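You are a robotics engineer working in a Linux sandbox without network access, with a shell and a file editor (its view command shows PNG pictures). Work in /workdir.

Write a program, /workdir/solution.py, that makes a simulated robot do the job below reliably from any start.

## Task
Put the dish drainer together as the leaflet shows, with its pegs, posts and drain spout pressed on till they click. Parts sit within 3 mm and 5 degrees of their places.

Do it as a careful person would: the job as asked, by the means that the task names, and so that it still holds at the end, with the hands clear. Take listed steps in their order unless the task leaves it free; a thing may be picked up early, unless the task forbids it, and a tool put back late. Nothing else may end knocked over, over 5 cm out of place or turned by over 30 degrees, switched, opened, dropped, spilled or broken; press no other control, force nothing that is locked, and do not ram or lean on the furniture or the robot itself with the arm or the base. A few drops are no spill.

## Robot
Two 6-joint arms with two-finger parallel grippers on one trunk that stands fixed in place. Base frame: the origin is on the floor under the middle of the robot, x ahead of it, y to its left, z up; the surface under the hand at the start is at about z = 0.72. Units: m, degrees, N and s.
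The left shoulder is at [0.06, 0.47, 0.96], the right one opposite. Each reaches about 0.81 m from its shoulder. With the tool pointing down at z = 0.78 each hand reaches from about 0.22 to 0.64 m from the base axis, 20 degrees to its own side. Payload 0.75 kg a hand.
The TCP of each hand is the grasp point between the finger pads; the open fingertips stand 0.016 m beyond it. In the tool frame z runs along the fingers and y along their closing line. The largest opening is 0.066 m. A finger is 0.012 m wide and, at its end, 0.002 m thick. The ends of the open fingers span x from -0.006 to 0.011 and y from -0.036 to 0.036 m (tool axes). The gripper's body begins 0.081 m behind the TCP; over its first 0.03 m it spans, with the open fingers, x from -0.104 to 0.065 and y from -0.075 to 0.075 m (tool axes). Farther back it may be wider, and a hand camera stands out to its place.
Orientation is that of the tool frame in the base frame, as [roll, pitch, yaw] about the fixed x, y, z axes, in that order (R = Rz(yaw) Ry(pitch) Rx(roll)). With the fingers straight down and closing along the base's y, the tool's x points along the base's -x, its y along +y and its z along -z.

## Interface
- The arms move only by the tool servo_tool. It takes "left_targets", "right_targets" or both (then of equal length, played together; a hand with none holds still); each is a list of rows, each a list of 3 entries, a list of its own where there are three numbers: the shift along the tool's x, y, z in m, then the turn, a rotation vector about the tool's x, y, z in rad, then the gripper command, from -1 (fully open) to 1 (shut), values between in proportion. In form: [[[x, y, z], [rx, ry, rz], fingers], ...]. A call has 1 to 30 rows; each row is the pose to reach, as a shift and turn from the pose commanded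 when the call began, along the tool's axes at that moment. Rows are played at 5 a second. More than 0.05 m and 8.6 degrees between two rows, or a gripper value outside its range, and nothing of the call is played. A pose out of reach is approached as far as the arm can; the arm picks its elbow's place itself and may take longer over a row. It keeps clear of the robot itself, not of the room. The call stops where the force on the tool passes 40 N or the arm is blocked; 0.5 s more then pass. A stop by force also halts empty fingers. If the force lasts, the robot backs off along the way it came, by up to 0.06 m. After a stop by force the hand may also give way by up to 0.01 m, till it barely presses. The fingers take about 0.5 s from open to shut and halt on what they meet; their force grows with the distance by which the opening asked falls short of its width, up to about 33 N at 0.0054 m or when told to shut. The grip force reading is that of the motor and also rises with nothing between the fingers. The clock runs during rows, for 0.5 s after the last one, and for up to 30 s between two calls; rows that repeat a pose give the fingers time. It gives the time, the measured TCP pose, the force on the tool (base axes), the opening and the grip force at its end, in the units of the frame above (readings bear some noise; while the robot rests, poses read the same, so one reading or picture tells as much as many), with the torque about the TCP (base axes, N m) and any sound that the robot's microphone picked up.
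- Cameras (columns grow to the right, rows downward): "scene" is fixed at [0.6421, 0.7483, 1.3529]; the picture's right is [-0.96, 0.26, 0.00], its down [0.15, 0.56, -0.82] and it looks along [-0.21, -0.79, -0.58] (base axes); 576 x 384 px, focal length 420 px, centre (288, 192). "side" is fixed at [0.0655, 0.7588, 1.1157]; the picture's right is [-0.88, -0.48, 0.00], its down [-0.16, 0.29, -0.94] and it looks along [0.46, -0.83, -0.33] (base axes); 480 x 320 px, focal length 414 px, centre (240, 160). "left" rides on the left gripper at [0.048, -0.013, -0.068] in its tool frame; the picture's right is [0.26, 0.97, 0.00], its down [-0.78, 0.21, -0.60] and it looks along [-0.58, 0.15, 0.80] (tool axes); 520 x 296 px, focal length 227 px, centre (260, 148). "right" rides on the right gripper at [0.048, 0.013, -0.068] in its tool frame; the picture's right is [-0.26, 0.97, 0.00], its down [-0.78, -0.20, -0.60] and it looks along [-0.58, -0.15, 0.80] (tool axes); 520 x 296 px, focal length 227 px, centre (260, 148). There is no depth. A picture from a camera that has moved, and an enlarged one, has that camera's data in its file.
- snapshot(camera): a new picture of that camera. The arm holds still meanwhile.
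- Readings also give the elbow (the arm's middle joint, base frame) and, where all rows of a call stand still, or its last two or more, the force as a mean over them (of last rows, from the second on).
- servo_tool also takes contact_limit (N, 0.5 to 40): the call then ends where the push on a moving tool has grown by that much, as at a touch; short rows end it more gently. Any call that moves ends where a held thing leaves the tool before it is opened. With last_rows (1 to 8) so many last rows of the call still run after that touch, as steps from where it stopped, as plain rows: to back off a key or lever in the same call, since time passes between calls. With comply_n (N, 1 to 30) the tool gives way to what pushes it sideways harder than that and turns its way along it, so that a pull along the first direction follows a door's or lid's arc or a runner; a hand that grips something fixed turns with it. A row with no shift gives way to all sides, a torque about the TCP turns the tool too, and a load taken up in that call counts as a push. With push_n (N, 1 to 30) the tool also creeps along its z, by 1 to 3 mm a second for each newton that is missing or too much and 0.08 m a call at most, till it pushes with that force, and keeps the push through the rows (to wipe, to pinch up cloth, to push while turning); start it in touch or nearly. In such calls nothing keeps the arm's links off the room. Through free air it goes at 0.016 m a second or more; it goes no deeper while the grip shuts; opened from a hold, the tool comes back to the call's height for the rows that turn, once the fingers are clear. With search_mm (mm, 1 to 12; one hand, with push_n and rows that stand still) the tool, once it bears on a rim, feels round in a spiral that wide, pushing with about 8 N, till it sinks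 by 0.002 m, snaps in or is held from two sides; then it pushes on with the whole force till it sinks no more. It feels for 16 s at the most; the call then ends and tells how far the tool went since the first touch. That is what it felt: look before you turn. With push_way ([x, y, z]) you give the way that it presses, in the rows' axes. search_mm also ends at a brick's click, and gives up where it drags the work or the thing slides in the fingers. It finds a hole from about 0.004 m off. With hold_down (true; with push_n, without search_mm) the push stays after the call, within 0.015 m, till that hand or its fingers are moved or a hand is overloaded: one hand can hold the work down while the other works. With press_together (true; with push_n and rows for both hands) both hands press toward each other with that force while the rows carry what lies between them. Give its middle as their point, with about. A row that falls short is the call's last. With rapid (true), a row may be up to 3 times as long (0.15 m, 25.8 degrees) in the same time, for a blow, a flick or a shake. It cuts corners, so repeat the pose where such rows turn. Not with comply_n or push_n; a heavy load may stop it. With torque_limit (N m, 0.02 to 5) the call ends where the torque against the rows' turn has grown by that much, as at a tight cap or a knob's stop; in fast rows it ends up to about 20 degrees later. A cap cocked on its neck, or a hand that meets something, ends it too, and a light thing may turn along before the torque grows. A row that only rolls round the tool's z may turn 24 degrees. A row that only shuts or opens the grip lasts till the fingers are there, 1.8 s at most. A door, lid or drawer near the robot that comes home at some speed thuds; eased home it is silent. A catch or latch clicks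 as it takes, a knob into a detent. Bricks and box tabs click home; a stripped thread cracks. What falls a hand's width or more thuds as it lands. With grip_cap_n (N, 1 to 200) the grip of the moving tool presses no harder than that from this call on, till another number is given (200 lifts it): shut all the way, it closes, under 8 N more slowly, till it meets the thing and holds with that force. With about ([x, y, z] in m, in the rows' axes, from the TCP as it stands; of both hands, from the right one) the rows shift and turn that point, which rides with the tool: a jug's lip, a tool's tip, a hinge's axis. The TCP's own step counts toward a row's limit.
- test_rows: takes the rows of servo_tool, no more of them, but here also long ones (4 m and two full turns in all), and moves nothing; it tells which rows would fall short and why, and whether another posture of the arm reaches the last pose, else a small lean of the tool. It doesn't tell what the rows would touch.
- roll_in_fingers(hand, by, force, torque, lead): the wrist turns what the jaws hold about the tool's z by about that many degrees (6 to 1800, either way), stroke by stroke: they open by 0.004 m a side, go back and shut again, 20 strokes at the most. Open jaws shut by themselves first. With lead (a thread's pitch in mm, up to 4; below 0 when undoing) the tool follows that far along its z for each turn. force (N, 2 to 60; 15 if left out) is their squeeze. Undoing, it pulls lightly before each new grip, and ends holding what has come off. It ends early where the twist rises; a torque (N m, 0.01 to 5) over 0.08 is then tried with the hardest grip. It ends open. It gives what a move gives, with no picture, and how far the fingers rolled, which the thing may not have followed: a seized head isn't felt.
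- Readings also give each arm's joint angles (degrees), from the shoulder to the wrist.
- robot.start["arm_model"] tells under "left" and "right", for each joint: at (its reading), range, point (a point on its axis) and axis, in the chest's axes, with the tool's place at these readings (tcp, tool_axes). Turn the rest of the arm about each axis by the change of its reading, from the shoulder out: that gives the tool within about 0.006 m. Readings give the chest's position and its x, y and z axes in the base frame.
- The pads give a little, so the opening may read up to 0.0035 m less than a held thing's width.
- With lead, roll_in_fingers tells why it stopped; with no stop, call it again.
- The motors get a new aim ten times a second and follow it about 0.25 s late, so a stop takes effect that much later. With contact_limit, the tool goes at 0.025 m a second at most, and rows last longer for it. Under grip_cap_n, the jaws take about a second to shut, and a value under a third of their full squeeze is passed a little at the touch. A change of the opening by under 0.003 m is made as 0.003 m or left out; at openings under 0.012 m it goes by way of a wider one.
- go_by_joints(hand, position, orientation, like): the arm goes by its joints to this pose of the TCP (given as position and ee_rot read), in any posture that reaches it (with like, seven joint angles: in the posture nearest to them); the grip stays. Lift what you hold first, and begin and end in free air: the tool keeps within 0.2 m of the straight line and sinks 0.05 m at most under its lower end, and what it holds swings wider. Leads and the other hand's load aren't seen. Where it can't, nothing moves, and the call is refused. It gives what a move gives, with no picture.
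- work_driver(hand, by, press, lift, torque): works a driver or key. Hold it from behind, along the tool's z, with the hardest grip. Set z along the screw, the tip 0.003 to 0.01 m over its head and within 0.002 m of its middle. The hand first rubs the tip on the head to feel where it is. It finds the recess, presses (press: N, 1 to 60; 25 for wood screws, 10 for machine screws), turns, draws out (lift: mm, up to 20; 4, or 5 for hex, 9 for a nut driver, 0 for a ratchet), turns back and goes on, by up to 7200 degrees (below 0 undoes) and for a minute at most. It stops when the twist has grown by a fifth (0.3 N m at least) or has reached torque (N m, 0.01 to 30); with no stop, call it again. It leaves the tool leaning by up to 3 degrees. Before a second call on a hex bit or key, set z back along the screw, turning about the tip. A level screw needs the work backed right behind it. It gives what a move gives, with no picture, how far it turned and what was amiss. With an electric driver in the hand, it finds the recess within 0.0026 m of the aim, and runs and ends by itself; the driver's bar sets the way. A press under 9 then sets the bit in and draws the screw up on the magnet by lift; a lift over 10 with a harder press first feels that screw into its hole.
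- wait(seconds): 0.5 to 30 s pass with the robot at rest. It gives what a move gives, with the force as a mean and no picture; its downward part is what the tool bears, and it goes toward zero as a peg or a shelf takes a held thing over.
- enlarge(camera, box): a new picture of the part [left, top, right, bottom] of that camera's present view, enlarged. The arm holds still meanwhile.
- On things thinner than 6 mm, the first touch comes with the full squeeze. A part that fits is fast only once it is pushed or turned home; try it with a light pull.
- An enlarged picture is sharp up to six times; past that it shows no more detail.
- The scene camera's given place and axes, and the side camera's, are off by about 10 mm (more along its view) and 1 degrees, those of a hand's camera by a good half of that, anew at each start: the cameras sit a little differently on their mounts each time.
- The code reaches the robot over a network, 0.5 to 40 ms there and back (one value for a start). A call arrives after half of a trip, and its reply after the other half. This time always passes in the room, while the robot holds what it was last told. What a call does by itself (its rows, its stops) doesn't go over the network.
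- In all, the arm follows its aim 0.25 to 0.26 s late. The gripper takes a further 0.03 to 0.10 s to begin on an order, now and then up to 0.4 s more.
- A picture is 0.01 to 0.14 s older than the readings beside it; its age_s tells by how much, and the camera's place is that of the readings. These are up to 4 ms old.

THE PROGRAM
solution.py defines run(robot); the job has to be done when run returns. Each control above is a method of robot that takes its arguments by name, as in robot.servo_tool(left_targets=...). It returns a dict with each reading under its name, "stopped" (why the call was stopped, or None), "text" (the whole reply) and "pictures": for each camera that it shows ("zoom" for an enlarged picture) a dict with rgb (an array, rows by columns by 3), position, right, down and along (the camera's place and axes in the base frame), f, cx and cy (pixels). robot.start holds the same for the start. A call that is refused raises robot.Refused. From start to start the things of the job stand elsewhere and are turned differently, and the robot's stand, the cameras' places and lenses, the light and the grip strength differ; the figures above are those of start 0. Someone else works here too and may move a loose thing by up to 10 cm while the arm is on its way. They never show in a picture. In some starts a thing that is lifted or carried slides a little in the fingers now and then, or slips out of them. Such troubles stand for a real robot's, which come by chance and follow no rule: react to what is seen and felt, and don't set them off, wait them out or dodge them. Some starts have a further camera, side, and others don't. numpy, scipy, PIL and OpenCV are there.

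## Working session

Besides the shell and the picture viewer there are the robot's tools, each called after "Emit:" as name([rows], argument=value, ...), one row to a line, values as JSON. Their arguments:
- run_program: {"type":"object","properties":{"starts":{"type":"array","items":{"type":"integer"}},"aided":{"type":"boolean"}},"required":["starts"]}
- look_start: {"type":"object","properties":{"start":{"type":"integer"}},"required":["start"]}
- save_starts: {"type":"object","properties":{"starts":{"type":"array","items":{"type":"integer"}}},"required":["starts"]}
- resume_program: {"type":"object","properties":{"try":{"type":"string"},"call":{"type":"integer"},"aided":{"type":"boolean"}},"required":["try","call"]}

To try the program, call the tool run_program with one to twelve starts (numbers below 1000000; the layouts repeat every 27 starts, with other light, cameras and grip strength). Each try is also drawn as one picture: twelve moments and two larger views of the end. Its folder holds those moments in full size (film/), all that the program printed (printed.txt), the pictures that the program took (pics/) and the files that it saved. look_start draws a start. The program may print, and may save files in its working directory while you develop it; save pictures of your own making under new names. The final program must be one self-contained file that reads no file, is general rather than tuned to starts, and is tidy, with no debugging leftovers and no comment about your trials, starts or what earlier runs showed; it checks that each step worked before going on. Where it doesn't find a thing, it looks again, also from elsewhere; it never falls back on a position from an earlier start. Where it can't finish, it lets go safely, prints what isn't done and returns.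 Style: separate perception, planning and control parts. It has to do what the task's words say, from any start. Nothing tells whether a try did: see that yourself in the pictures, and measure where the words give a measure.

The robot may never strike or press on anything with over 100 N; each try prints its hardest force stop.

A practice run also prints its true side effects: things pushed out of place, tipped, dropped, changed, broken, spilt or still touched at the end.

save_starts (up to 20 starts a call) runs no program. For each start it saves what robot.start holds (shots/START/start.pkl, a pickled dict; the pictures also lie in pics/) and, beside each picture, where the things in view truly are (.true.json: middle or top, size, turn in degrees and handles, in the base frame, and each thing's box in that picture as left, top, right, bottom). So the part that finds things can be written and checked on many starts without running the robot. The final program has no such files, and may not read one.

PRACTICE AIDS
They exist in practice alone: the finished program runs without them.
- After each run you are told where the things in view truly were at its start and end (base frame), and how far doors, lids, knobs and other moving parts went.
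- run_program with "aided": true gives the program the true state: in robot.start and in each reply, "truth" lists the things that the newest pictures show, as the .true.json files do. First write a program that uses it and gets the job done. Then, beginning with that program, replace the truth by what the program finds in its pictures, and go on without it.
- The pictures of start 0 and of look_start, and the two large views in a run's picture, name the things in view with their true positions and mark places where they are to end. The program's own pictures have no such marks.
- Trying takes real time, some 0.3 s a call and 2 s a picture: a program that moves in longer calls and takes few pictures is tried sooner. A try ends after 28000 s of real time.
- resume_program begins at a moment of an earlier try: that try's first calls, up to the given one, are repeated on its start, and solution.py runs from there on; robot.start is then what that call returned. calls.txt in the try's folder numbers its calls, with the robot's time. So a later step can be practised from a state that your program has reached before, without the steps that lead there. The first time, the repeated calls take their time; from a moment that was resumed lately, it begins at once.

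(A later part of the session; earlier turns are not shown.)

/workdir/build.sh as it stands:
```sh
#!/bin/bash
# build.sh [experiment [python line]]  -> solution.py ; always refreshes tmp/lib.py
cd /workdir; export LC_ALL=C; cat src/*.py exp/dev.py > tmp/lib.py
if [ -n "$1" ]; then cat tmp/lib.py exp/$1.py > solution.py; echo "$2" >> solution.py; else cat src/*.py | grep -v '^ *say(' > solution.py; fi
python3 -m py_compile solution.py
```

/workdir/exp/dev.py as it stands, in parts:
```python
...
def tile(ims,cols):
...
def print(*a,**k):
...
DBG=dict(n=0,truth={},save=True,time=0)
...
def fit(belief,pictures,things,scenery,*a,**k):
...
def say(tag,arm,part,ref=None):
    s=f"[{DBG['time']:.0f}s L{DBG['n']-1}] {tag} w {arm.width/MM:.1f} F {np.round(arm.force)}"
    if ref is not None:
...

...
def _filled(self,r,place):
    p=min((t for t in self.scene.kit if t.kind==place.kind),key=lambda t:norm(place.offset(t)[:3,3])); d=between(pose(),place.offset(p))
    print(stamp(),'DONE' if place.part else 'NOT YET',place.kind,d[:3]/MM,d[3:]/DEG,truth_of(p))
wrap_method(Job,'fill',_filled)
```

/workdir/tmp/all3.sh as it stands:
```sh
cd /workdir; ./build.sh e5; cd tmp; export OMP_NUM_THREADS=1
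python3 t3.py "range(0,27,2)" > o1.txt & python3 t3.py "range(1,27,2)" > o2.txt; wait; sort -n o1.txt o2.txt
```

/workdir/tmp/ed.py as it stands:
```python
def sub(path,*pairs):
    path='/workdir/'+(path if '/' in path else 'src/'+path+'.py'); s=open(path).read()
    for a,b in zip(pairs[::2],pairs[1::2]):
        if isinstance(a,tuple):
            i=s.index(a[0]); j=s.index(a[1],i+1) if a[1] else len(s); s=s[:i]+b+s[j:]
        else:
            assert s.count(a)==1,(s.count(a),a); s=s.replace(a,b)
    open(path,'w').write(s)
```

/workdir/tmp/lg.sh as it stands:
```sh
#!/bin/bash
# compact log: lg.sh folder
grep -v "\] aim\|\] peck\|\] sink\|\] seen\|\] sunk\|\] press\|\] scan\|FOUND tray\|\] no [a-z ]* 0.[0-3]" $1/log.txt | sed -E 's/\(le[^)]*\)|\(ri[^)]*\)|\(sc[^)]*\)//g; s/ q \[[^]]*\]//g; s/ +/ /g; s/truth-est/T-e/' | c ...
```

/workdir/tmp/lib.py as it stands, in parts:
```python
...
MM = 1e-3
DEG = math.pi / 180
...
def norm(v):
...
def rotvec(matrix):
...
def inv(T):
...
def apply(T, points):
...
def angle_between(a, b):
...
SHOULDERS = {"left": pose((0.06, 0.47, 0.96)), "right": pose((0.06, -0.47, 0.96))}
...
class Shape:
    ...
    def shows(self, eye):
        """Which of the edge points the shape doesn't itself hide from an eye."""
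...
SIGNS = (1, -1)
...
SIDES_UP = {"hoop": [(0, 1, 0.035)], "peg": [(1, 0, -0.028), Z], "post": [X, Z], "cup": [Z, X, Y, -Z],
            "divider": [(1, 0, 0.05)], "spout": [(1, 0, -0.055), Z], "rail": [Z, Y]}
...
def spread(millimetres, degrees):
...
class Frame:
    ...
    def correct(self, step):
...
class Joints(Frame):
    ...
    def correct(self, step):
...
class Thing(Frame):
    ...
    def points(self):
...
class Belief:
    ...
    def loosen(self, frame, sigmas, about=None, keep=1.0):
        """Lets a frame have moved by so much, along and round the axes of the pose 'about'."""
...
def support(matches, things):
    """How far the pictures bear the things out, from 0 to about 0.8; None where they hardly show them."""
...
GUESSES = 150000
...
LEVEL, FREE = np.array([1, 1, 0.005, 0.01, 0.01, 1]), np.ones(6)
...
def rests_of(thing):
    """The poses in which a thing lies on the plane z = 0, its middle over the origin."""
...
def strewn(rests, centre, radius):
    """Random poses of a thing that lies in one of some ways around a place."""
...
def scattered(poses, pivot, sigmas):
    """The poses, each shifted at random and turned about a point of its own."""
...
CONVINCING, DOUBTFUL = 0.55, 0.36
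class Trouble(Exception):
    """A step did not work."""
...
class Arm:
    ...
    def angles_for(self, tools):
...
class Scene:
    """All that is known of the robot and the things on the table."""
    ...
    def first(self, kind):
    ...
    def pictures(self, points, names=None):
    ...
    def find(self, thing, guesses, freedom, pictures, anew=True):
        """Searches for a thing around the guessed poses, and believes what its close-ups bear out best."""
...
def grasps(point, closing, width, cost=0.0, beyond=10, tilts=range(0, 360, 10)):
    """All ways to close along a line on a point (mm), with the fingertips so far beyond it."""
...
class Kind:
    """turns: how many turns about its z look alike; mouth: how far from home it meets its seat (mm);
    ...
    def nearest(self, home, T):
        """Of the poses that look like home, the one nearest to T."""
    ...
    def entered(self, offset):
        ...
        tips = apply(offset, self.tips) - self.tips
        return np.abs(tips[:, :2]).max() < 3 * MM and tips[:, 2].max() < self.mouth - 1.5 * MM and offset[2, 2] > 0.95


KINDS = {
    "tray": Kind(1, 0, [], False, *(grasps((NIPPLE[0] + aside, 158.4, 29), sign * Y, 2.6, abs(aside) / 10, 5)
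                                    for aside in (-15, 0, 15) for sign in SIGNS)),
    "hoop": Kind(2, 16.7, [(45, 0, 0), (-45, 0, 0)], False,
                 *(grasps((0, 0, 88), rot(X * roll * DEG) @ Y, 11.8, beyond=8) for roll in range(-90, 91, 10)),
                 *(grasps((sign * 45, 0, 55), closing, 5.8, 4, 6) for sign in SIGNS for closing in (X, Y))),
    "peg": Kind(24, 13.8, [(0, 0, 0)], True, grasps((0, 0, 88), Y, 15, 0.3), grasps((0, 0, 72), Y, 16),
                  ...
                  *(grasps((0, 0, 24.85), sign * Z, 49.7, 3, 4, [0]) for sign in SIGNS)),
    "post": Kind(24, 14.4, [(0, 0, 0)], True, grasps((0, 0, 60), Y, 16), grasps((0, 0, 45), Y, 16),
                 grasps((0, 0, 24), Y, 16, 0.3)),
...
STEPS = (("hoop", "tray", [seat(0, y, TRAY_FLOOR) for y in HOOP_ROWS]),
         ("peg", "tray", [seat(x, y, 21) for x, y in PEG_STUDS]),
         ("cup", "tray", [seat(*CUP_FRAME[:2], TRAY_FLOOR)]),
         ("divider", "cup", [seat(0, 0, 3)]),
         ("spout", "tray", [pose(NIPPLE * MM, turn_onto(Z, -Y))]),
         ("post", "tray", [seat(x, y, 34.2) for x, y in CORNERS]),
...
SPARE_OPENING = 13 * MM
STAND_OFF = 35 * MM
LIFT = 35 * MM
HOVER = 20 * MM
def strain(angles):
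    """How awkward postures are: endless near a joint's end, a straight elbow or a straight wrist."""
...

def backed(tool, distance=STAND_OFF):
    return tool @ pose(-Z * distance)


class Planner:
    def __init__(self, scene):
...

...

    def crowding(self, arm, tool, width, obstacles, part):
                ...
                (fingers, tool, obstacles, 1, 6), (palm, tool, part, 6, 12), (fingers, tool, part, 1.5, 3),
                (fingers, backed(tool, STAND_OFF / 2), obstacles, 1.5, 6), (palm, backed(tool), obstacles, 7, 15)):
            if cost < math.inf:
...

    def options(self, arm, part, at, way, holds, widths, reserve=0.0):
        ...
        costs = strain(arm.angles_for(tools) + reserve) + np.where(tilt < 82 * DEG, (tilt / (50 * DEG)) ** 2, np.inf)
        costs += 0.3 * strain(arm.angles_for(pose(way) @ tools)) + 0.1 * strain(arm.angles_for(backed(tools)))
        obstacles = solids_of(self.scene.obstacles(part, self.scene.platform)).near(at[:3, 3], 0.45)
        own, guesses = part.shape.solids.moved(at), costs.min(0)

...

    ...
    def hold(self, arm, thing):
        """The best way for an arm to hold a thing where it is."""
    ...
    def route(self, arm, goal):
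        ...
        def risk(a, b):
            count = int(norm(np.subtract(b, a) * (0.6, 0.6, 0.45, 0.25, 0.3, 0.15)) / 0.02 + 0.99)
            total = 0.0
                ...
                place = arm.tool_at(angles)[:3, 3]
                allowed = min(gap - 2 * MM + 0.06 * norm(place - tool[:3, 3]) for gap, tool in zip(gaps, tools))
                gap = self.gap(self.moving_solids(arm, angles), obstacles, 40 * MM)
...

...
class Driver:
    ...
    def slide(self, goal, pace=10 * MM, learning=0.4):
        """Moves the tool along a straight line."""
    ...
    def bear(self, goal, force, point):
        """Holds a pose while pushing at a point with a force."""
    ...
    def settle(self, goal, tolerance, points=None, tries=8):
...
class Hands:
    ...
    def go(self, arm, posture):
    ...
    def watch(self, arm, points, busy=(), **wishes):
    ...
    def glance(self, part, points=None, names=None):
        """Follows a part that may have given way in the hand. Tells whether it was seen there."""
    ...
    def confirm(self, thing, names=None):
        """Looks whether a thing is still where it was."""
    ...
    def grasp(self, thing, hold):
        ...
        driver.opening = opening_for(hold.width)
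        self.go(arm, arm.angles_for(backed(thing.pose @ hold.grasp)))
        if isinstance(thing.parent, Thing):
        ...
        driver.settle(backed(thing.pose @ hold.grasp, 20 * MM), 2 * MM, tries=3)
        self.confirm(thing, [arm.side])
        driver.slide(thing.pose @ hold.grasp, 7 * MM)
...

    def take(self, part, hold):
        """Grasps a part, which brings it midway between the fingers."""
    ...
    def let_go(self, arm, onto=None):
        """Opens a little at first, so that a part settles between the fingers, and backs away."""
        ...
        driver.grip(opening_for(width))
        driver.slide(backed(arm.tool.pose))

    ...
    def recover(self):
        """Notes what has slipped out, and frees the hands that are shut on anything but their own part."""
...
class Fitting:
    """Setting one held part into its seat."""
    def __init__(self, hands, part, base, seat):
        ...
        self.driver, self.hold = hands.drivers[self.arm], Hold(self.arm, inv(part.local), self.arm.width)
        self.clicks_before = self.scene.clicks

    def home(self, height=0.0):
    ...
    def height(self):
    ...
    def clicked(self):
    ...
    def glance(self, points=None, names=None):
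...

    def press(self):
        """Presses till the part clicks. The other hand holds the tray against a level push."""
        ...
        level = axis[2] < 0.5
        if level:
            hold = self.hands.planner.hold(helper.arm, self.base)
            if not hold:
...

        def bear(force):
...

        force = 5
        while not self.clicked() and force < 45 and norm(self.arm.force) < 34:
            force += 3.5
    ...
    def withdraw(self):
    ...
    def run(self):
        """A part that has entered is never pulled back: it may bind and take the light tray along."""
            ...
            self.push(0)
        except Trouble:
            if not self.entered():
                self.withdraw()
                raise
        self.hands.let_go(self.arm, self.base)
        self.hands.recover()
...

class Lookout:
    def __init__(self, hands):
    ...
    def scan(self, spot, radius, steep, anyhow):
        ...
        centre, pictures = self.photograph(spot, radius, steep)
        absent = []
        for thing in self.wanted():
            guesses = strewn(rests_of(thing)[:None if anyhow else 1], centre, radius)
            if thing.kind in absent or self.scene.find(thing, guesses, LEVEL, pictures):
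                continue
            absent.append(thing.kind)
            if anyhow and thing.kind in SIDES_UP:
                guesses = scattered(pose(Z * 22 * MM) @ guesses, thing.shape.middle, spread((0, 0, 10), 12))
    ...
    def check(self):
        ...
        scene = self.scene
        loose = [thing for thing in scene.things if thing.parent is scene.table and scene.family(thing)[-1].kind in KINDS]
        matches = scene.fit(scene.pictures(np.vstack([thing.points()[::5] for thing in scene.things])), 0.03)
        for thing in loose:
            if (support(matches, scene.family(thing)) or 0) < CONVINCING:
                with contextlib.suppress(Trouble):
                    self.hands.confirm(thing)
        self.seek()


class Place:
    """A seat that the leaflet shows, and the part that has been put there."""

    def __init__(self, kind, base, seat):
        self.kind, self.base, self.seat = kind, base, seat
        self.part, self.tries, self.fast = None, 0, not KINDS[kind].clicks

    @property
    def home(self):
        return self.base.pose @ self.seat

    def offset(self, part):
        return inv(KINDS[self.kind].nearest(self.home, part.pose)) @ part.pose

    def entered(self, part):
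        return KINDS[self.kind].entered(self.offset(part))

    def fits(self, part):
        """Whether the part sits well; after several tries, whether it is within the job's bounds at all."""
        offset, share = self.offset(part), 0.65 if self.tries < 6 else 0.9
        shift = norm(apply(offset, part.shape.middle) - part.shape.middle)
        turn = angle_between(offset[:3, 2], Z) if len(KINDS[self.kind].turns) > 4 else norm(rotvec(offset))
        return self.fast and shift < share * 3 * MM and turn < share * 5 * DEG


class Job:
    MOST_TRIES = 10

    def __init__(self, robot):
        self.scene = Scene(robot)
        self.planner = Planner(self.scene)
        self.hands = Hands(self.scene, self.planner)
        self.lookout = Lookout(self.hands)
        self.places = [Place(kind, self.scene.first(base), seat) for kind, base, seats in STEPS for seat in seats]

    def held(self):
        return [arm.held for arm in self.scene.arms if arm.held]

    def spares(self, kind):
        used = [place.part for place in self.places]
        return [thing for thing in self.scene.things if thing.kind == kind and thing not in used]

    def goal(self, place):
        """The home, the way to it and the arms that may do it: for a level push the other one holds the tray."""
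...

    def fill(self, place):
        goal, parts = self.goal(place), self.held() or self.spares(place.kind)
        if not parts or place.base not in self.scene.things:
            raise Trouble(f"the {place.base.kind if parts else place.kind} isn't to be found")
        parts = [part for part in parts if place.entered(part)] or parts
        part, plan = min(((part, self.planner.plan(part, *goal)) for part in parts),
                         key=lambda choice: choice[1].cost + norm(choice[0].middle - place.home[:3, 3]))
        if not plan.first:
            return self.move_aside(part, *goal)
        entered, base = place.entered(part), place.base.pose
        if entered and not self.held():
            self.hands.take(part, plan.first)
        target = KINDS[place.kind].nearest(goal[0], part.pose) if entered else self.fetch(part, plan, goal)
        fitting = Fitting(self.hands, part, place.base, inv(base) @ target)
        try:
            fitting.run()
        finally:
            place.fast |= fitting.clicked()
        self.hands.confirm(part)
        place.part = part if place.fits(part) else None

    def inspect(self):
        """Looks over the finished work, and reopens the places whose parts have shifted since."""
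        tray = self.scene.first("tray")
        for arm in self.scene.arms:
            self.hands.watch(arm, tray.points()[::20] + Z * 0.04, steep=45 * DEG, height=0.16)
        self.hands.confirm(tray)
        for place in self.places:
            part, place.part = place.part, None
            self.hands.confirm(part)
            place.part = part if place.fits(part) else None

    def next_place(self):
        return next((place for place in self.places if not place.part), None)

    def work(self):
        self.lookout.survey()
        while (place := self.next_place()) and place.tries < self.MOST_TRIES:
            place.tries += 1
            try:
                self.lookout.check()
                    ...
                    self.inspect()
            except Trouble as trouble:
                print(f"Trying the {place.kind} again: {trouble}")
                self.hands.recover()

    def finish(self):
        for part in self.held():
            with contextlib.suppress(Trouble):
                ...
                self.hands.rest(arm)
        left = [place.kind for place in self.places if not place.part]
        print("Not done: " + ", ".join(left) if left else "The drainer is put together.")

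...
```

```bash
cd /workdir/tmp && python3 - <<'E'
from ed import sub
sub('k_plan','STAND_OFF = 35 * MM\n','',
('def backed(','class Planner'),'''def backed(tools, widths, share=1.0):
    """Tool poses drawn back from their grasps, till the fingers are well clear of things that wide."""
    poses = tools.copy()
    poses[..., :3, 3] -= share * np.maximum(35 * MM, widths)[..., None] * tools[..., :3, 2]
    return poses


''',
'backed(tool, STAND_OFF / 2)','backed(tool, width, 0.5)','(palm, backed(tool), obstacles','(palm, backed(tool, width), obstacles',
'0.1 * strain(arm.angles_for(backed(tools)))','0.1 * strain(arm.angles_for(backed(tools, widths)))',
'angles_for(backed(tools)))\n            costs += np.where','angles_for(backed(tools, hold.width)))\n            costs += np.where',
'(0.6, 0.6, 0.45, 0.25, 0.3, 0.15)) / 0.02 + 0.99)','(0.6, 0.6, 0.45, 0.25, 0.3, 0.15)) / 0.015 + 0.99)',
'allowed = min(gap - 2 * MM + 0.06 * norm(place - tool[:3, 3]) for gap, tool in zip(gaps, tools))','allowed = min(gap - 2 * MM + 0.1 * norm(place - tool[:3, 3]) for gap, tool in zip(gaps, tools))')
sub('j_parts','''                 *(grasps((sign * 45, 0, 55)''','''                 *(grasps((sign * 31, 0, 86.4), Y, 5.8, 4, 5) for sign in SIGNS),
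                 *(grasps((sign * 45, 0, 55)''',
('    "post": Kind(','    "rail"'),'''    "post": Kind(24, 14.4, [(0, 0, 0)], True, grasps((0, 0, 80), Y, 8.2, 0, 6),
                 *(grasps((0, 0, height), Y, 16, 3) for height in (60, 45, 24))),
''',
'np.abs(tips[:, :2]).max() < 3 * MM','np.abs(tips[:, :2]).max() < 4 * MM')
sub('n_skill',
('        self.go(arm, arm.angles_for(backed(thing.pose','        self.confirm(thing, [arm.side])'),'''        self.go(arm, arm.angles_for(backed(thing.pose @ hold.grasp, hold.width)))
        if isinstance(thing.parent, Thing):
            self.confirm(thing.parent)
        self.confirm(thing)
        driver.slide(backed(thing.pose @ hold.grasp, hold.width, 0.65))
        driver.settle(backed(thing.pose @ hold.grasp, hold.width, 0.65), 2 * MM, tries=3)
''',
'driver.slide(backed(arm.tool.pose))','driver.slide(backed(arm.tool.pose, width), 7 * MM)',
'        self.clicks_before = self.scene.clicks\n','        self.clicks_before, self.pressed = self.scene.clicks, False\n',
('        force = 5\n','        if level:\n            for force'),'''        force, slid = 5, 0
        while not self.clicked() and force < 45 and norm(self.arm.force) < 34 and slid < 8 * MM:
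            force += 3.5
            bear(force)
            slid += self.follow_push(level)
            say(f"press {force} {slid/MM:.1f} {helper.arm.force}", self.arm, self.part, self.home())
        self.pressed = True
''',
'    def press(self):','''    def follow_push(self, level):
        """Under a push the tray may slide on the table and the fingers along the part. Tells how far those did."""
        before, belief = self.part.local, self.scene.belief
        belief.loosen(self.base, spread((3, 3, 0), (0, 0, 1)) * level)
        belief.loosen(self.part, spread((0, 0, 1.5), 0))
        self.part.correct(np.r_[Z * max(-self.height(), 0) * (not level), 0, 0, 0])
        self.glance(names=None if level else SHOULDERS)
        return (inv(before) @ self.part.local)[2, 3]

    def press(self):''',
('        except Trouble:\n            if not self.entered','        self.hands.let_go(self.arm, self.base)'),'''        except Trouble as trouble:
            if not self.entered():
                self.withdraw()
                raise
            print(f"Letting go of the {self.part.kind} in its seat: {trouble}")
''')
sub('p_task',
('        absent = []\n','            guesses = strewn(rests_of(thing)[:None'),'''        absent = []
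        for thing in self.wanted():
            if anyhow and norm((thing.middle - centre)[:2]) < radius:
                guesses = scattered(np.tile(thing.pose, (GUESSES // 3, 1, 1)), thing.shape.middle, spread(10, 12) * freedom_of(thing))
                if self.scene.find(thing, guesses, freedom_of(thing), pictures):
                    continue
''',
'class Lookout:','''def freedom_of(thing):
    return FREE if thing.kind in SIDES_UP else LEVEL


class Lookout:''',
('        loose = [thing','class Place'),'''        matches = scene.fit(scene.pictures(np.vstack([thing.points()[::5] for thing in scene.things])), 0.03)
        for thing in scene.things:
            family = scene.family(thing)
            merit = support(matches, family)
            doubted = thing.parent is scene.table if merit is None else merit < CONVINCING
            if doubted and family[-1].kind in KINDS and thing in scene.things:
                with contextlib.suppress(Trouble):
                    self.hands.confirm(thing)
        self.seek()


''',
('class Place','    def goal(self, place)'),'''class Place:
    """A seat that the leaflet shows."""

    def __init__(self, scene, kind, base, seat):
        self.scene, self.kind, self.base, self.seat = scene, kind, scene.first(base), seat
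        self.tries, self.presses, self.clicked = 0, 0, False

    @property
    def home(self):
        return self.base.pose @ self.seat

    def offset(self, part):
        return inv(KINDS[self.kind].nearest(self.home, part.pose)) @ part.pose

    @property
    def part(self):
        """The part that has entered this seat, if any."""
        return next((thing for thing in self.scene.things
                     if thing.kind == self.kind and KINDS[self.kind].entered(self.offset(thing))), None)

    def done(self):
        """Whether a part sits well; after several tries, whether it is within the job's bounds at all.
        A click may go unheard, so a part that stays home after two full presses counts as fast, too."""
        part = self.part
        if not part or part.parent is not self.base or (KINDS[self.kind].clicks and not self.clicked and self.presses < 2):
            return False
        offset, share = self.offset(part), 0.72 if self.tries < 6 else 0.9
        shift = norm(apply(offset, part.shape.middle) - part.shape.middle)
        turn = angle_between(offset[:3, 2], Z) if len(KINDS[self.kind].turns) > 4 else norm(rotvec(offset))
        return shift < share * 3 * MM and turn < share * 5 * DEG


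class Job:
    MOST_TRIES = 10

    def __init__(self, robot):
        self.scene = Scene(robot)
        self.planner = Planner(self.scene)
        self.hands = Hands(self.scene, self.planner)
        self.lookout = Lookout(self.hands)
        self.places = [Place(self.scene, kind, base, seat) for kind, base, seats in STEPS for seat in seats]

    def held(self):
        return [arm.held for arm in self.scene.arms if arm.held]

    def spares(self, kind):
        used = [place.part for place in self.places]
        return [thing for thing in self.scene.things if thing.kind == kind and thing not in used]

''',
('    def fill(self, place):','    def finish('),'''    def fill(self, place):
        if self.held() and self.held()[0].kind != place.kind:
            return self.move_aside(self.held()[0])
        goal, entered = self.goal(place), place.part
        parts = [entered] if entered else self.held() or self.spares(place.kind)
        if not parts or place.base not in self.scene.things:
            raise Trouble(f"the {place.base.kind if parts else place.kind} isn't to be found")
        part, plan = min(((part, self.planner.plan(part, *goal)) for part in parts),
                         key=lambda choice: choice[1].cost + norm(choice[0].middle - place.home[:3, 3]))
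        if entered and not plan.first:
            raise Trouble(f"there is no room to set the {part.kind} right")
        if not plan.first:
            return self.move_aside(part, *goal)
        base = place.base.pose
        if entered and not self.held():
            self.hands.take(part, plan.first)
        target = KINDS[place.kind].nearest(goal[0], part.pose) if entered else self.fetch(part, plan, goal)
        fitting = Fitting(self.hands, part, place.base, inv(base) @ target)
        try:
            fitting.run()
        finally:
            place.clicked |= fitting.clicked()
            place.presses += fitting.pressed
        self.hands.confirm(part)

    def inspect(self):
        """Looks over the finished work from close by."""
        tray = self.scene.first("tray")
        for arm in self.scene.arms:
            self.hands.watch(arm, tray.points()[::20] + Z * 0.04, steep=45 * DEG, height=0.16)
        for thing in self.scene.family(tray):
            self.hands.confirm(thing)

    def next_place(self):
        """The first place that is empty, or whose part can be set right now."""
        for place in self.places:
            part, hopeful = place.part, place.tries < self.MOST_TRIES
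            if not part:
                return place if hopeful else None
            if hopeful and not place.done() and self.held() in ([], [part]):
                return place

    def work(self):
        self.lookout.survey()
        for _ in range(self.MOST_TRIES * len(self.places)):
            try:
                self.lookout.check()
                if not (place := self.next_place()):
                    return
                place.tries += 1
                self.fill(place)
                if all(place.done() for place in self.places):
                    self.inspect()
            except Trouble as trouble:
                print(f"Trying again: {trouble}")
                self.hands.recover()

''',
'if not place.part]\n        print("Not','if not place.done()]\n        print("Not')
sub('exp/dev.py',"'DONE' if place.part else","'DONE' if place.done() else",
"w {arm.width/MM:.1f} F","G {DBG['move'][arm.side+'_grip_force']} w {arm.width/MM:.1f} F")
E
grep -n "STAND_OFF\|backed(" ../src/*.py | grep -v "width" ; cd ..; sed -i 's/build.sh e5/build.sh main/' tmp/all3.sh; time bash tmp/all3.sh
```

```text
0 [ 0.49 -0.05] hoo 1 0 0 0 peg 0 0 0 cup 11H div 7H spo 3 pos 10H 1 0 0 rai 2 6 8s
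1 [0.39 0.1 ] hoo 0 0 0 0 peg 1 0 0 cup 0 div 0 spo 5 pos 4 5 0 0 rai 2 10 22s
2 [ 0.49 -0.05] hoo 1 0 0 0 peg 0 0 0 cup 12H div 7H spo 0 pos 10H 1 0 0 rai 2 6 7s
3 [0.44 0.  ] hoo 0 0 0 0 peg 0 0 0 cup 10H div 6 spo 0 pos 10H 1 0 0 rai 2 5 8s
4 [ 0.44 -0.05] hoo 0 0 0 0 peg 0 0 0 cup 11H div 7H spo 0 pos 5 0 0 0 rai 1 3 4s
5 [0.44 0.05] hoo 0 0 0 0 peg 0 0 0 cup 3 div 2 spo S4 0 pos 10H 2 0 0 rai 1 6 15s
6 [0.39 0.05] hoo 0 0 0 0 peg 0 0 0 cup 1 div 1 spo 1 pos 10H 1 0 0 rai 1 Sinf inf 30s
7 [ 0.49 -0.05] hoo 1 0 0 0 peg 0 0 0 cup 12H div 7H spo 0 pos 10H 1 0 0 rai 2 2 7s
8 [ 0.39 -0.05] hoo 0 0 0 0 peg 0 0 0 cup 11H div 7H spo 0 pos 2 0 0 0 rai 2 16 22s
9 [0.44 0.  ] hoo 0 0 0 0 peg 0 0 0 cup 12H div 6 spo 1 pos 10H 1 0 0 rai 2 4 9s
10 [ 0.44 -0.05] hoo 0 0 0 0 peg 0 0 0 cup 10H div 7H spo 0 pos 5 0 0 0 rai 0 0 3s
11 [0.39 0.1 ] hoo 0 0 0 0 peg 1 0 0 cup 0 div 0 spo 0 pos 4 5 0 0 rai 2 6 19s
12 [0.44 0.05] hoo 0 0 0 0 peg 0 0 0 cup 3 div 2 spo 0 pos 10H 2 0 0 rai 1 6 8s
13 [0.44 0.  ] hoo 0 0 0 0 peg 0 0 0 cup 11H div 6 spo S5 0 pos 10H 1 0 0 rai 2 3 12s
14 [ 0.54 -0.05] hoo 1 1 1 0 peg 1 0 0 cup 11H div 7H spo 0 pos 10H 1 0 0 rai 6 7 6s
15 [0.44 0.05] hoo 0 0 0 0 peg 0 0 0 cup 3 div 2 spo 0 pos 10H 2 0 0 rai 1 4 8s
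16 [ 0.49 -0.05] hoo 1 0 0 0 peg 0 0 0 cup 12H div 7H spo 0 pos 10H 1 0 0 rai 2 0 7s
17 [ 0.49 -0.05] hoo 1 0 0 0 peg 0 0 0 cup 10H div 7H spo 0 pos 10H 1 0 0 rai 3 5 7s
18 [0.49 0.05] hoo 0 0 0 0 peg 1 0 0 cup 10H div 7 spo 5 pos 10H 4 0 0 rai 3 6 7s
19 [ 0.44 -0.1 ] hoo 1 0 0 0 peg 0 0 0 cup 1 div 7H spo 2 pos 2 0 0 0 rai 0 6 5s
20 [0.44 0.  ] hoo 0 0 0 0 peg 0 0 0 cup 12H div 6 spo 2 pos 10H 1 0 0 rai 2 3 8s
21 [0.49 0.05] hoo 0 0 0 0 peg 1 0 0 cup 12H div 7 spo 1 pos 10H 4 0 0 rai 2 5 7s
22 [0.44 0.  ] hoo 0 0 0 0 peg 0 0 0 cup 14H div 6 spo 2 pos 10H 1 0 0 rai 2 3 8s
23 [0.54 0.1 ] hoo 0 0 0 0 peg 5 1 0 cup Sinf inf div 9H spo 0 pos 10H 10H 2 0 rai 3 6 50s
24 [0.44 0.  ] hoo 0 0 0 0 peg 0 0 0 cup 11H div 6 spo 3 pos 10H 1 0 0 rai 1 7 10s
25 [ 0.39 -0.05] hoo 0 0 0 0 peg 0 0 0 cup 1 div 7H spo 0 pos 2 0 0 0 rai 2 10 19s
26 [ 0.49 -0.1 ] hoo 2 1 1 0 peg 0 0 0 cup 2 div 7H spo S7 0 pos 5 0 0 0 rai 1 7 13s
real	3m8.556s
user	5m27.214s
sys	0m0.856s
```

```bash
cd /workdir && ./build.sh main "MAXT=8"
```

```text
(no output)
```

Emit:
run_program(starts=[62,63,68,55,59], aided=true)

```text
start 62: the program ran to its end; ended at 1519 s after 1847 calls; force stops 0; side effects: none; picture: runs/025_start62/film.png
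truly, at the start (base frame, m): plate hoop middle [0.44, 0.28, 0.775], turned -90.0 degrees; plate hoop middle [0.44, 0.248, 0.775], turned -90.0 degrees; plate hoop middle [0.44, 0.216, 0.775], turned -90.0 degrees; plate hoop middle [0.44, 0.184, 0.775], turned -90.0 degrees; cutlery cup middle [0.324, 0.184, 0.757], turned -45.0 degrees; orange divider middle [0.3, 0.28, 0.774], turned -90.0 degrees; side rail middle [0.229, -0.109, 0.726], turned -91.0 degrees; side rail middle [0.531, -0.088, 0.726], turned -92.0 degrees; yellow tumbler peg middle [0.434, -0.318, 0.778], turned -90.0 degrees; yellow tumbler peg middle [0.434, -0.37, 0.778], turned -90.0 degrees; yellow tumbler peg middle [0.434, -0.422, 0.778], turned -90.0 degrees; white corner post middle [0.486, -0.292, 0.772], turned -90.0 degrees; white corner post middle [0.486, -0.344, 0.772], turned -90.0 degrees; white corner post middle [0.486, -0.396, 0.772], turned -90.0 degrees; white corner post middle [0.486, -0.448, 0.772], turned -90.0 degrees; grey drain spout middle [0.347, -0.384, 0.73], turned -107.0 degrees
truly, at the end (base frame, m): plate hoop middle [0.39, 0.061, 0.783], turned -90.0 degrees; plate hoop middle [0.391, 0.028, 0.783], turned -90.0 degrees; plate hoop middle [0.391, -0.003, 0.783], turned 90.0 degrees; plate hoop middle [0.391, -0.036, 0.783], turned 90.0 degrees; cutlery cup middle [0.425, -0.16, 0.773], turned 90.0 degrees; orange divider middle [0.424, -0.16, 0.786], turned -90.0 degrees; side rail middle [0.302, -0.05, 0.831], turned -90.0 degrees; side rail middle [0.481, -0.05, 0.831], turned -90.0 degrees; yellow tumbler peg middle [0.431, -0.083, 0.792], turned -60.0 degrees; yellow tumbler peg middle [0.351, -0.083, 0.791], turned -150.0 degrees; yellow tumbler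 peg middle [0.351, -0.157, 0.791], turned 45.0 degrees; white corner post middle [0.481, 0.096, 0.798], turned -120.0 degrees; white corner post middle [0.301, 0.095, 0.798], turned -91.0 degrees; white corner post middle [0.481, -0.194, 0.798], turned -119.0 degrees; white corner post middle [0.301, -0.195, 0.798], turned -137.0 degrees; grey drain spout middle [0.346, -0.239, 0.743], turned -180.0 degrees

start 63: the program ran to its end; ended at 1467 s after 1841 calls; force stops 0; side effects: none; picture: runs/025_start63/film.png
truly, at the start (base frame, m): plate hoop middle [0.49, 0.33, 0.775], turned -90.0 degrees; plate hoop middle [0.49, 0.298, 0.775], turned -90.0 degrees; plate hoop middle [0.49, 0.266, 0.775], turned -90.0 degrees; plate hoop middle [0.49, 0.234, 0.775], turned -90.0 degrees; cutlery cup middle [0.294, 0.292, 0.757], turned 2.0 degrees; orange divider middle [0.35, 0.33, 0.774], turned -90.0 degrees; side rail middle [0.283, 0.01, 0.726], turned -87.0 degrees; side rail middle [0.582, 0.061, 0.726], turned -92.0 degrees; yellow tumbler peg middle [0.484, -0.268, 0.778], turned -90.0 degrees; yellow tumbler peg middle [0.484, -0.32, 0.778], turned -90.0 degrees; yellow tumbler peg middle [0.484, -0.372, 0.778], turned -90.0 degrees; white corner post middle [0.536, -0.242, 0.772], turned -90.0 degrees; white corner post middle [0.536, -0.294, 0.772], turned -90.0 degrees; white corner post middle [0.536, -0.346, 0.772], turned -90.0 degrees; white corner post middle [0.536, -0.398, 0.772], turned -90.0 degrees; grey drain spout middle [0.711, -0.333, 0.73], turned -164.0 degrees
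truly, at the end (base frame, m): plate hoop middle [0.441, 0.113, 0.783], turned -90.0 degrees; plate hoop middle [0.441, 0.081, 0.783], turned -90.0 degrees; plate hoop middle [0.44, 0.049, 0.783], turned 90.0 degrees; plate hoop middle [0.441, 0.017, 0.783], turned 89.0 degrees; cutlery cup middle [0.475, -0.107, 0.773], turned 90.0 degrees; orange divider middle [0.475, -0.106, 0.786], turned -90.0 degrees; side rail middle [0.53, 0.003, 0.831], turned -90.0 degrees; side rail middle [0.351, 0.004, 0.831], turned -90.0 degrees; yellow tumbler peg middle [0.481, -0.031, 0.791], turned -135.0 degrees; yellow tumbler peg middle [0.401, -0.03, 0.791], turned 180.0 degrees; yellow tumbler peg middle [0.4, -0.104, 0.791], turned -60.0 degrees; white corner post middle [0.531, 0.148, 0.798], turned -76.0 degrees; white corner post middle [0.351, 0.149, 0.798], turned -92.0 degrees; white corner post middle [0.53, -0.142, 0.798], turned -135.0 degrees; white corner post middle [0.35, -0.141, 0.798], turned -105.0 degrees; grey drain spout middle [0.395, -0.186, 0.743], turned -180.0 degrees

start 68: the program ran to its end; ended at 1568 s after 2107 calls; force stops 0; side effects: none; picture: runs/025_start68/film.png
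truly, at the start (base frame, m): plate hoop middle [0.59, 0.28, 0.775], turned -90.0 degrees; plate hoop middle [0.59, 0.248, 0.775], turned -90.0 degrees; plate hoop middle [0.59, 0.216, 0.775], turned -90.0 degrees; plate hoop middle [0.59, 0.184, 0.775], turned -90.0 degrees; cutlery cup middle [0.466, 0.191, 0.757], turned -72.0 degrees; orange divider middle [0.45, 0.28, 0.774], turned -90.0 degrees; side rail middle [0.384, -0.047, 0.726], turned -91.0 degrees; side rail middle [0.688, -0.235, 0.726], turned -88.0 degrees; yellow tumbler peg middle [0.584, -0.318, 0.778], turned -90.0 degrees; yellow tumbler peg middle [0.584, -0.37, 0.778], turned -90.0 degrees; yellow tumbler peg middle [0.584, -0.422, 0.778], turned -90.0 degrees; white corner post middle [0.636, -0.292, 0.772], turned -90.0 degrees; white corner post middle [0.636, -0.344, 0.772], turned -90.0 degrees; white corner post middle [0.636, -0.396, 0.772], turned -90.0 degrees; white corner post middle [0.636, -0.448, 0.772], turned -90.0 degrees; grey drain spout middle [0.523, -0.269, 0.73], turned -110.0 degrees
truly, at the end (base frame, m): plate hoop middle [0.539, -0.035, 0.783], turned -91.0 degrees; plate hoop middle [0.539, -0.003, 0.783], turned -91.0 degrees; plate hoop middle [0.54, 0.029, 0.783], turned -91.0 degrees; plate hoop middle [0.54, 0.061, 0.783], turned -91.0 degrees; cutlery cup middle [0.571, -0.159, 0.773], turned 89.0 degrees; orange divider middle [0.572, -0.159, 0.786], turned -91.0 degrees; side rail middle [0.629, -0.05, 0.831], turned -91.0 degrees; side rail middle [0.448, -0.047, 0.831], turned -91.0 degrees; yellow tumbler peg middle [0.578, -0.084, 0.791], turned 47.0 degrees; yellow tumbler peg middle [0.498, -0.082, 0.791], turned -151.0 degrees; yellow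 tumbler peg middle [0.497, -0.156, 0.791], turned 164.0 degrees; white corner post middle [0.631, 0.095, 0.798], turned -46.0 degrees; white corner post middle [0.451, 0.097, 0.798], turned -93.0 degrees; white corner post middle [0.627, -0.195, 0.798], turned -120.0 degrees; white corner post middle [0.447, -0.193, 0.798], turned -61.0 degrees; grey drain spout middle [0.491, -0.238, 0.743], turned 180.0 degrees

start 55: the program ran to its end; ended at 1353 s after 1646 calls; force stops 0; side effects: none; picture: runs/025_start55/film.png
truly, at the start (base frame, m): plate hoop middle [0.44, 0.43, 0.775], turned -90.0 degrees; plate hoop middle [0.44, 0.398, 0.775], turned -90.0 degrees; plate hoop middle [0.44, 0.366, 0.775], turned -90.0 degrees; plate hoop middle [0.44, 0.334, 0.775], turned -90.0 degrees; cutlery cup middle [0.443, 0.529, 0.757], turned -126.0 degrees; orange divider middle [0.3, 0.43, 0.774], turned -90.0 degrees; side rail middle [0.245, 0.116, 0.726], turned -90.0 degrees; side rail middle [0.528, -0.068, 0.726], turned 91.0 degrees; yellow tumbler peg middle [0.434, -0.168, 0.778], turned -90.0 degrees; yellow tumbler peg middle [0.434, -0.22, 0.778], turned -90.0 degrees; yellow tumbler peg middle [0.434, -0.272, 0.778], turned -90.0 degrees; white corner post middle [0.486, -0.142, 0.772], turned -90.0 degrees; white corner post middle [0.486, -0.194, 0.772], turned -90.0 degrees; white corner post middle [0.486, -0.246, 0.772], turned -90.0 degrees; white corner post middle [0.486, -0.298, 0.772], turned -90.0 degrees; grey drain spout middle [0.593, -0.156, 0.73], turned 37.0 degrees
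truly, at the end (base frame, m): plate hoop middle [0.392, 0.213, 0.783], turned -90.0 degrees; plate hoop middle [0.391, 0.181, 0.783], turned 90.0 degrees; plate hoop middle [0.391, 0.149, 0.783], turned -90.0 degrees; plate hoop middle [0.391, 0.117, 0.783], turned -90.0 degrees; cutlery cup middle [0.424, -0.007, 0.773], turned -90.0 degrees; orange divider middle [0.424, -0.007, 0.786], turned 89.0 degrees; side rail middle [0.301, 0.104, 0.831], turned 90.0 degrees; side rail middle [0.48, 0.102, 0.831], turned 90.0 degrees; yellow tumbler peg middle [0.431, 0.069, 0.791], turned 60.0 degrees; yellow tumbler peg middle [0.351, 0.069, 0.791], turned 60.0 degrees; yellow tumbler peg middle [0.35, -0.005, 0.791], turned 104.0 degrees; white corner post middle [0.482, 0.247, 0.798], turned -129.0 degrees; white corner post middle [0.302, 0.249, 0.798], turned 11.0 degrees; white corner post middle [0.48, -0.043, 0.798], turned 71.0 degrees; white corner post middle [0.3, -0.041, 0.798], turned 0.0 degrees; grey drain spout middle [0.345, -0.086, 0.743], turned 180.0 degrees

start 59: the program ran to its end; ended at 1641 s after 2116 calls; force stops 0; side effects: none; picture: runs/025_start59/film.png
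truly, at the start (base frame, m): plate hoop middle [0.49, 0.38, 0.775], turned -90.0 degrees; plate hoop middle [0.49, 0.348, 0.775], turned -90.0 degrees; plate hoop middle [0.49, 0.316, 0.775], turned -90.0 degrees; plate hoop middle [0.49, 0.284, 0.775], turned -90.0 degrees; cutlery cup middle [0.473, 0.445, 0.757], turned 92.0 degrees; orange divider middle [0.35, 0.38, 0.774], turned -90.0 degrees; side rail middle [0.294, 0.123, 0.726], turned -88.0 degrees; side rail middle [0.613, 0.048, 0.726], turned -83.0 degrees; yellow tumbler peg middle [0.484, -0.218, 0.778], turned -90.0 degrees; yellow tumbler peg middle [0.484, -0.27, 0.778], turned -90.0 degrees; yellow tumbler peg middle [0.484, -0.322, 0.778], turned -90.0 degrees; white corner post middle [0.536, -0.192, 0.772], turned -90.0 degrees; white corner post middle [0.536, -0.244, 0.772], turned -90.0 degrees; white corner post middle [0.536, -0.296, 0.772], turned -90.0 degrees; white corner post middle [0.536, -0.348, 0.772], turned -90.0 degrees; grey drain spout middle [0.472, -0.15, 0.73], turned -167.0 degrees
truly, at the end (base frame, m): plate hoop middle [0.44, 0.161, 0.783], turned 90.0 degrees; plate hoop middle [0.44, 0.129, 0.783], turned 90.0 degrees; plate hoop middle [0.441, 0.097, 0.783], turned -90.0 degrees; plate hoop middle [0.44, 0.064, 0.783], turned 90.0 degrees; cutlery cup middle [0.473, -0.059, 0.773], turned 90.0 degrees; orange divider middle [0.473, -0.058, 0.786], turned -90.0 degrees; side rail middle [0.53, 0.051, 0.831], turned 90.0 degrees; side rail middle [0.35, 0.051, 0.831], turned -90.0 degrees; yellow tumbler peg middle [0.48, 0.017, 0.791], turned 58.0 degrees; yellow tumbler peg middle [0.4, 0.017, 0.791], turned 60.0 degrees; yellow tumbler peg middle [0.4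, -0.057, 0.791], turned -45.0 degrees; white corner post middle [0.531, 0.195, 0.798], turned 1.0 degrees; white corner post middle [0.351, 0.196, 0.798], turned -93.0 degrees; white corner post middle [0.53, -0.095, 0.798], turned 47.0 degrees; white corner post middle [0.35, -0.094, 0.798], turned -150.0 degrees; grey drain spout middle [0.395, -0.138, 0.743], turned 180.0 degrees
```

```bash
cd /workdir; cp -r src tmp/src_025; cat > tmp/an.sh <<'E'
#!/bin/bash
# anomalies of a batch: an.sh 025
for d in /workdir/runs/$1_*; do echo "## $d  G $(grep -m1 -o ' G [0-9.]*' $d/log.txt) clicks $(grep -c 'heard: snap' $d/log.txt)"; /workdir/tmp/lg.sh $d ${2:-130} | grep -v "FOUND\|=====\|\] DONE\|heard: snap'\]\|\[0.[5-9][0-9]*, 0.[5-9][0-9]*\] True" | head -${3:-25}; done
E
chmod +x tmp/an.sh; tmp/an.sh 025; python3 tmp/pf.py 025
```

```text
## /workdir/runs/025_start55  G  G 29.1 clicks 8
[817s L138] follow tray [-1, -1] True
 TEXT ["right hand out of reach, approached as far as the arm can: row 1 (row 1: the arm would meet the robot's body; short by 0.0
Letting go of the post in its seat: the right arm fell short
[1006s L173] NOT YET post [ 0.01 -0.04 1.47] [-0.57 -0.42 0.1 ] T-e [-4.84 1.94 2.9 ] tilt 0 yaw 12.0
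The drainer is put together.
real 2419.0146498680115
## /workdir/runs/025_start59  G  G 30.5 clicks 8
[201s L16] NOT YET hoop [-0.12 0.65 -0.05] [3.69 0.01 0.04] T-e [-4.01 -6.32 -1.51] tilt 4 yaw 90.0
[266s L33] NOT YET hoop [ 0.03 0.84 -0.02] [ 4.86 -0.11 0.06] T-e [-4.1 -5.95 -1.33] tilt 5 yaw -90.0
[285s L40] NOT YET hoop [0.09 0.87 0. ] [ 4.92 -0.15 0.09] T-e [-3.95 -6.43 -1.12] tilt 5 yaw -90.0
[377s L68] NOT YET hoop [-0.38 -0.67 0.03] [-4.23 0.17 0.02] T-e [-4.81 -7.1 -1.12] tilt 4 yaw 90.0
[411s L75] follow spout [-1, -1] True
Trying again: the cup doesn't go in
[996s L205] NOT YET spout [-23.12 36.82 128.33] [121.21 -1.71 14.77] T-e [-3.58 -6.7 -0.39] tilt 93 yaw -52.0
[1112s L245] follow tray [-1, -1] True
[1131s L250] follow spout [-1, -1] True
[1136s L253] follow hoop [0.4, 0.7] True
[1609s L369] follow spout [0.42, 0.46] True
The drainer is put together.
real 2953.174688577652
## /workdir/runs/025_start62  G  G 33.3 clicks 8
[290s L31] NOT YET hoop [ 0.11 -0.56 -0.02] [-4.62 -0.1 -0.05] T-e [-4.53 -1.92 -1.48] tilt 5 yaw 90.0
[290s L35] follow hoop [0.18, 0.62] True
[367s L46] NOT YET hoop [-0.01 -1.06 -0.05] [-5.14 -0.09 -0.03] T-e [-4.79 -2.34 -1.79] tilt 5 yaw 90.0
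[396s L52] NOT YET hoop [-0.1 -0.69 -0.22] [-4.78 0.07 0.07] T-e [-5.02 -2.4 -1.47] tilt 5 yaw 90.0
[1050s L187] follow spout [-1, -1] True
[1127s L208] follow post [-1, 0.57] True
[1140s L215] follow divider [0.47, 0.51] True
[1148s L217] follow divider [0.49, 0.52] True
[1211s L238] follow peg [-1, -1] True
[1211s L239] follow rail [-1, -1] True
The drainer is put together.
real 2573.844465970993
## /workdir/runs/025_start63  G  G 31.9 clicks 8
[354s L50] NOT YET hoop [0.04 0.37 0.05] [ 3.42 0.13 -0.06] T-e [-3.42 -7.57 0.09] tilt 3 yaw -90.0
[391s L56] NOT YET hoop [ 0.02 0.84 -0.06] [4.66 0.05 0.05] T-e [-3.38 -7.99 0.37] tilt 5 yaw -90.0
[933s L174] follow tray [-1, -1] True
The drainer is put together.
real 2596.932384252548
## /workdir/runs/025_start68  G  G 29.1 clicks 8
[214s L15] NOT YET hoop [-0.09 1.05 -0.12] [5.02 0.05 0.05] T-e [-4.57 0.74 1.79] tilt 5 yaw -90.0
[852s L160] follow divider [0.42, 0.43] True
[998s L193] follow tray [-1, -1] True
[1016s L197] follow spout [-1, -1] True
[1022s L200] follow hoop [0.24, 0.67] True
[1375s L284] follow rail [0.12, 0.1] False
Letting go of the rail in its seat: the rail isn't to be made out in the hand
[1384s L284] follow rail [0.35, 0.21] False
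Trying again: the rail isn't where it was
[1431s L301] no rail 0.47 0.38 12s
The drainer is put together.
real 2899.9480843544006
025_start55 pe:16/13/5.0>0.3 pe:19/15/4.6>0.7 pe:19/14/6.0>1.6 sp:22/33/0.3>-0.1 po:16/17/1.1>0.1 po:12/6/1.2>1.2! po:30/21/1.4>0.7 po:19/18/0.8>0.1 po:22/19/0.8>-0.2
025_start59 pe:22/19/3.4>0.0 pe:19/16/4.9>1.3 pe:19/14/4.1>0.1 sp:19/21/1.4>-0.0 po:22/20/0.9>-0.0 po:26/24/0.8>-0.0 po:22/18/1.0>0.1 po:16/15/1.1>0.0
025_start62 pe:16/13/5.4>3.0 pe:16/12/5.2>1.0 pe:19/13/4.2>0.8 sp:19/23/0.9>1.1 po:16/16/0.8>-0.1 po:16/16/0.9>-0.0 po:19/18/1.0>0.6 po:30/22/1.1>0.3
025_start63 pe:19/14/4.0>0.2 pe:22/18/3.7>0.3 pe:26/19/4.6>1.4 sp:16/15/1.5>0.4 po:16/16/0.8>-0.1 po:26/24/0.9>0.2 po:26/21/1.1>0.2 po:22/20/0.9>0.4
025_start68 pe:19/18/4.5>0.7 pe:19/16/4.0>0.6 pe:16/14/5.2>1.1 sp:16/16/1.4>0.1 po:22/20/0.6>-0.4 po:19/18/1.0>-0.1 po:16/14/1.1>-0.0 po:16/16/0.9>-0.2
```

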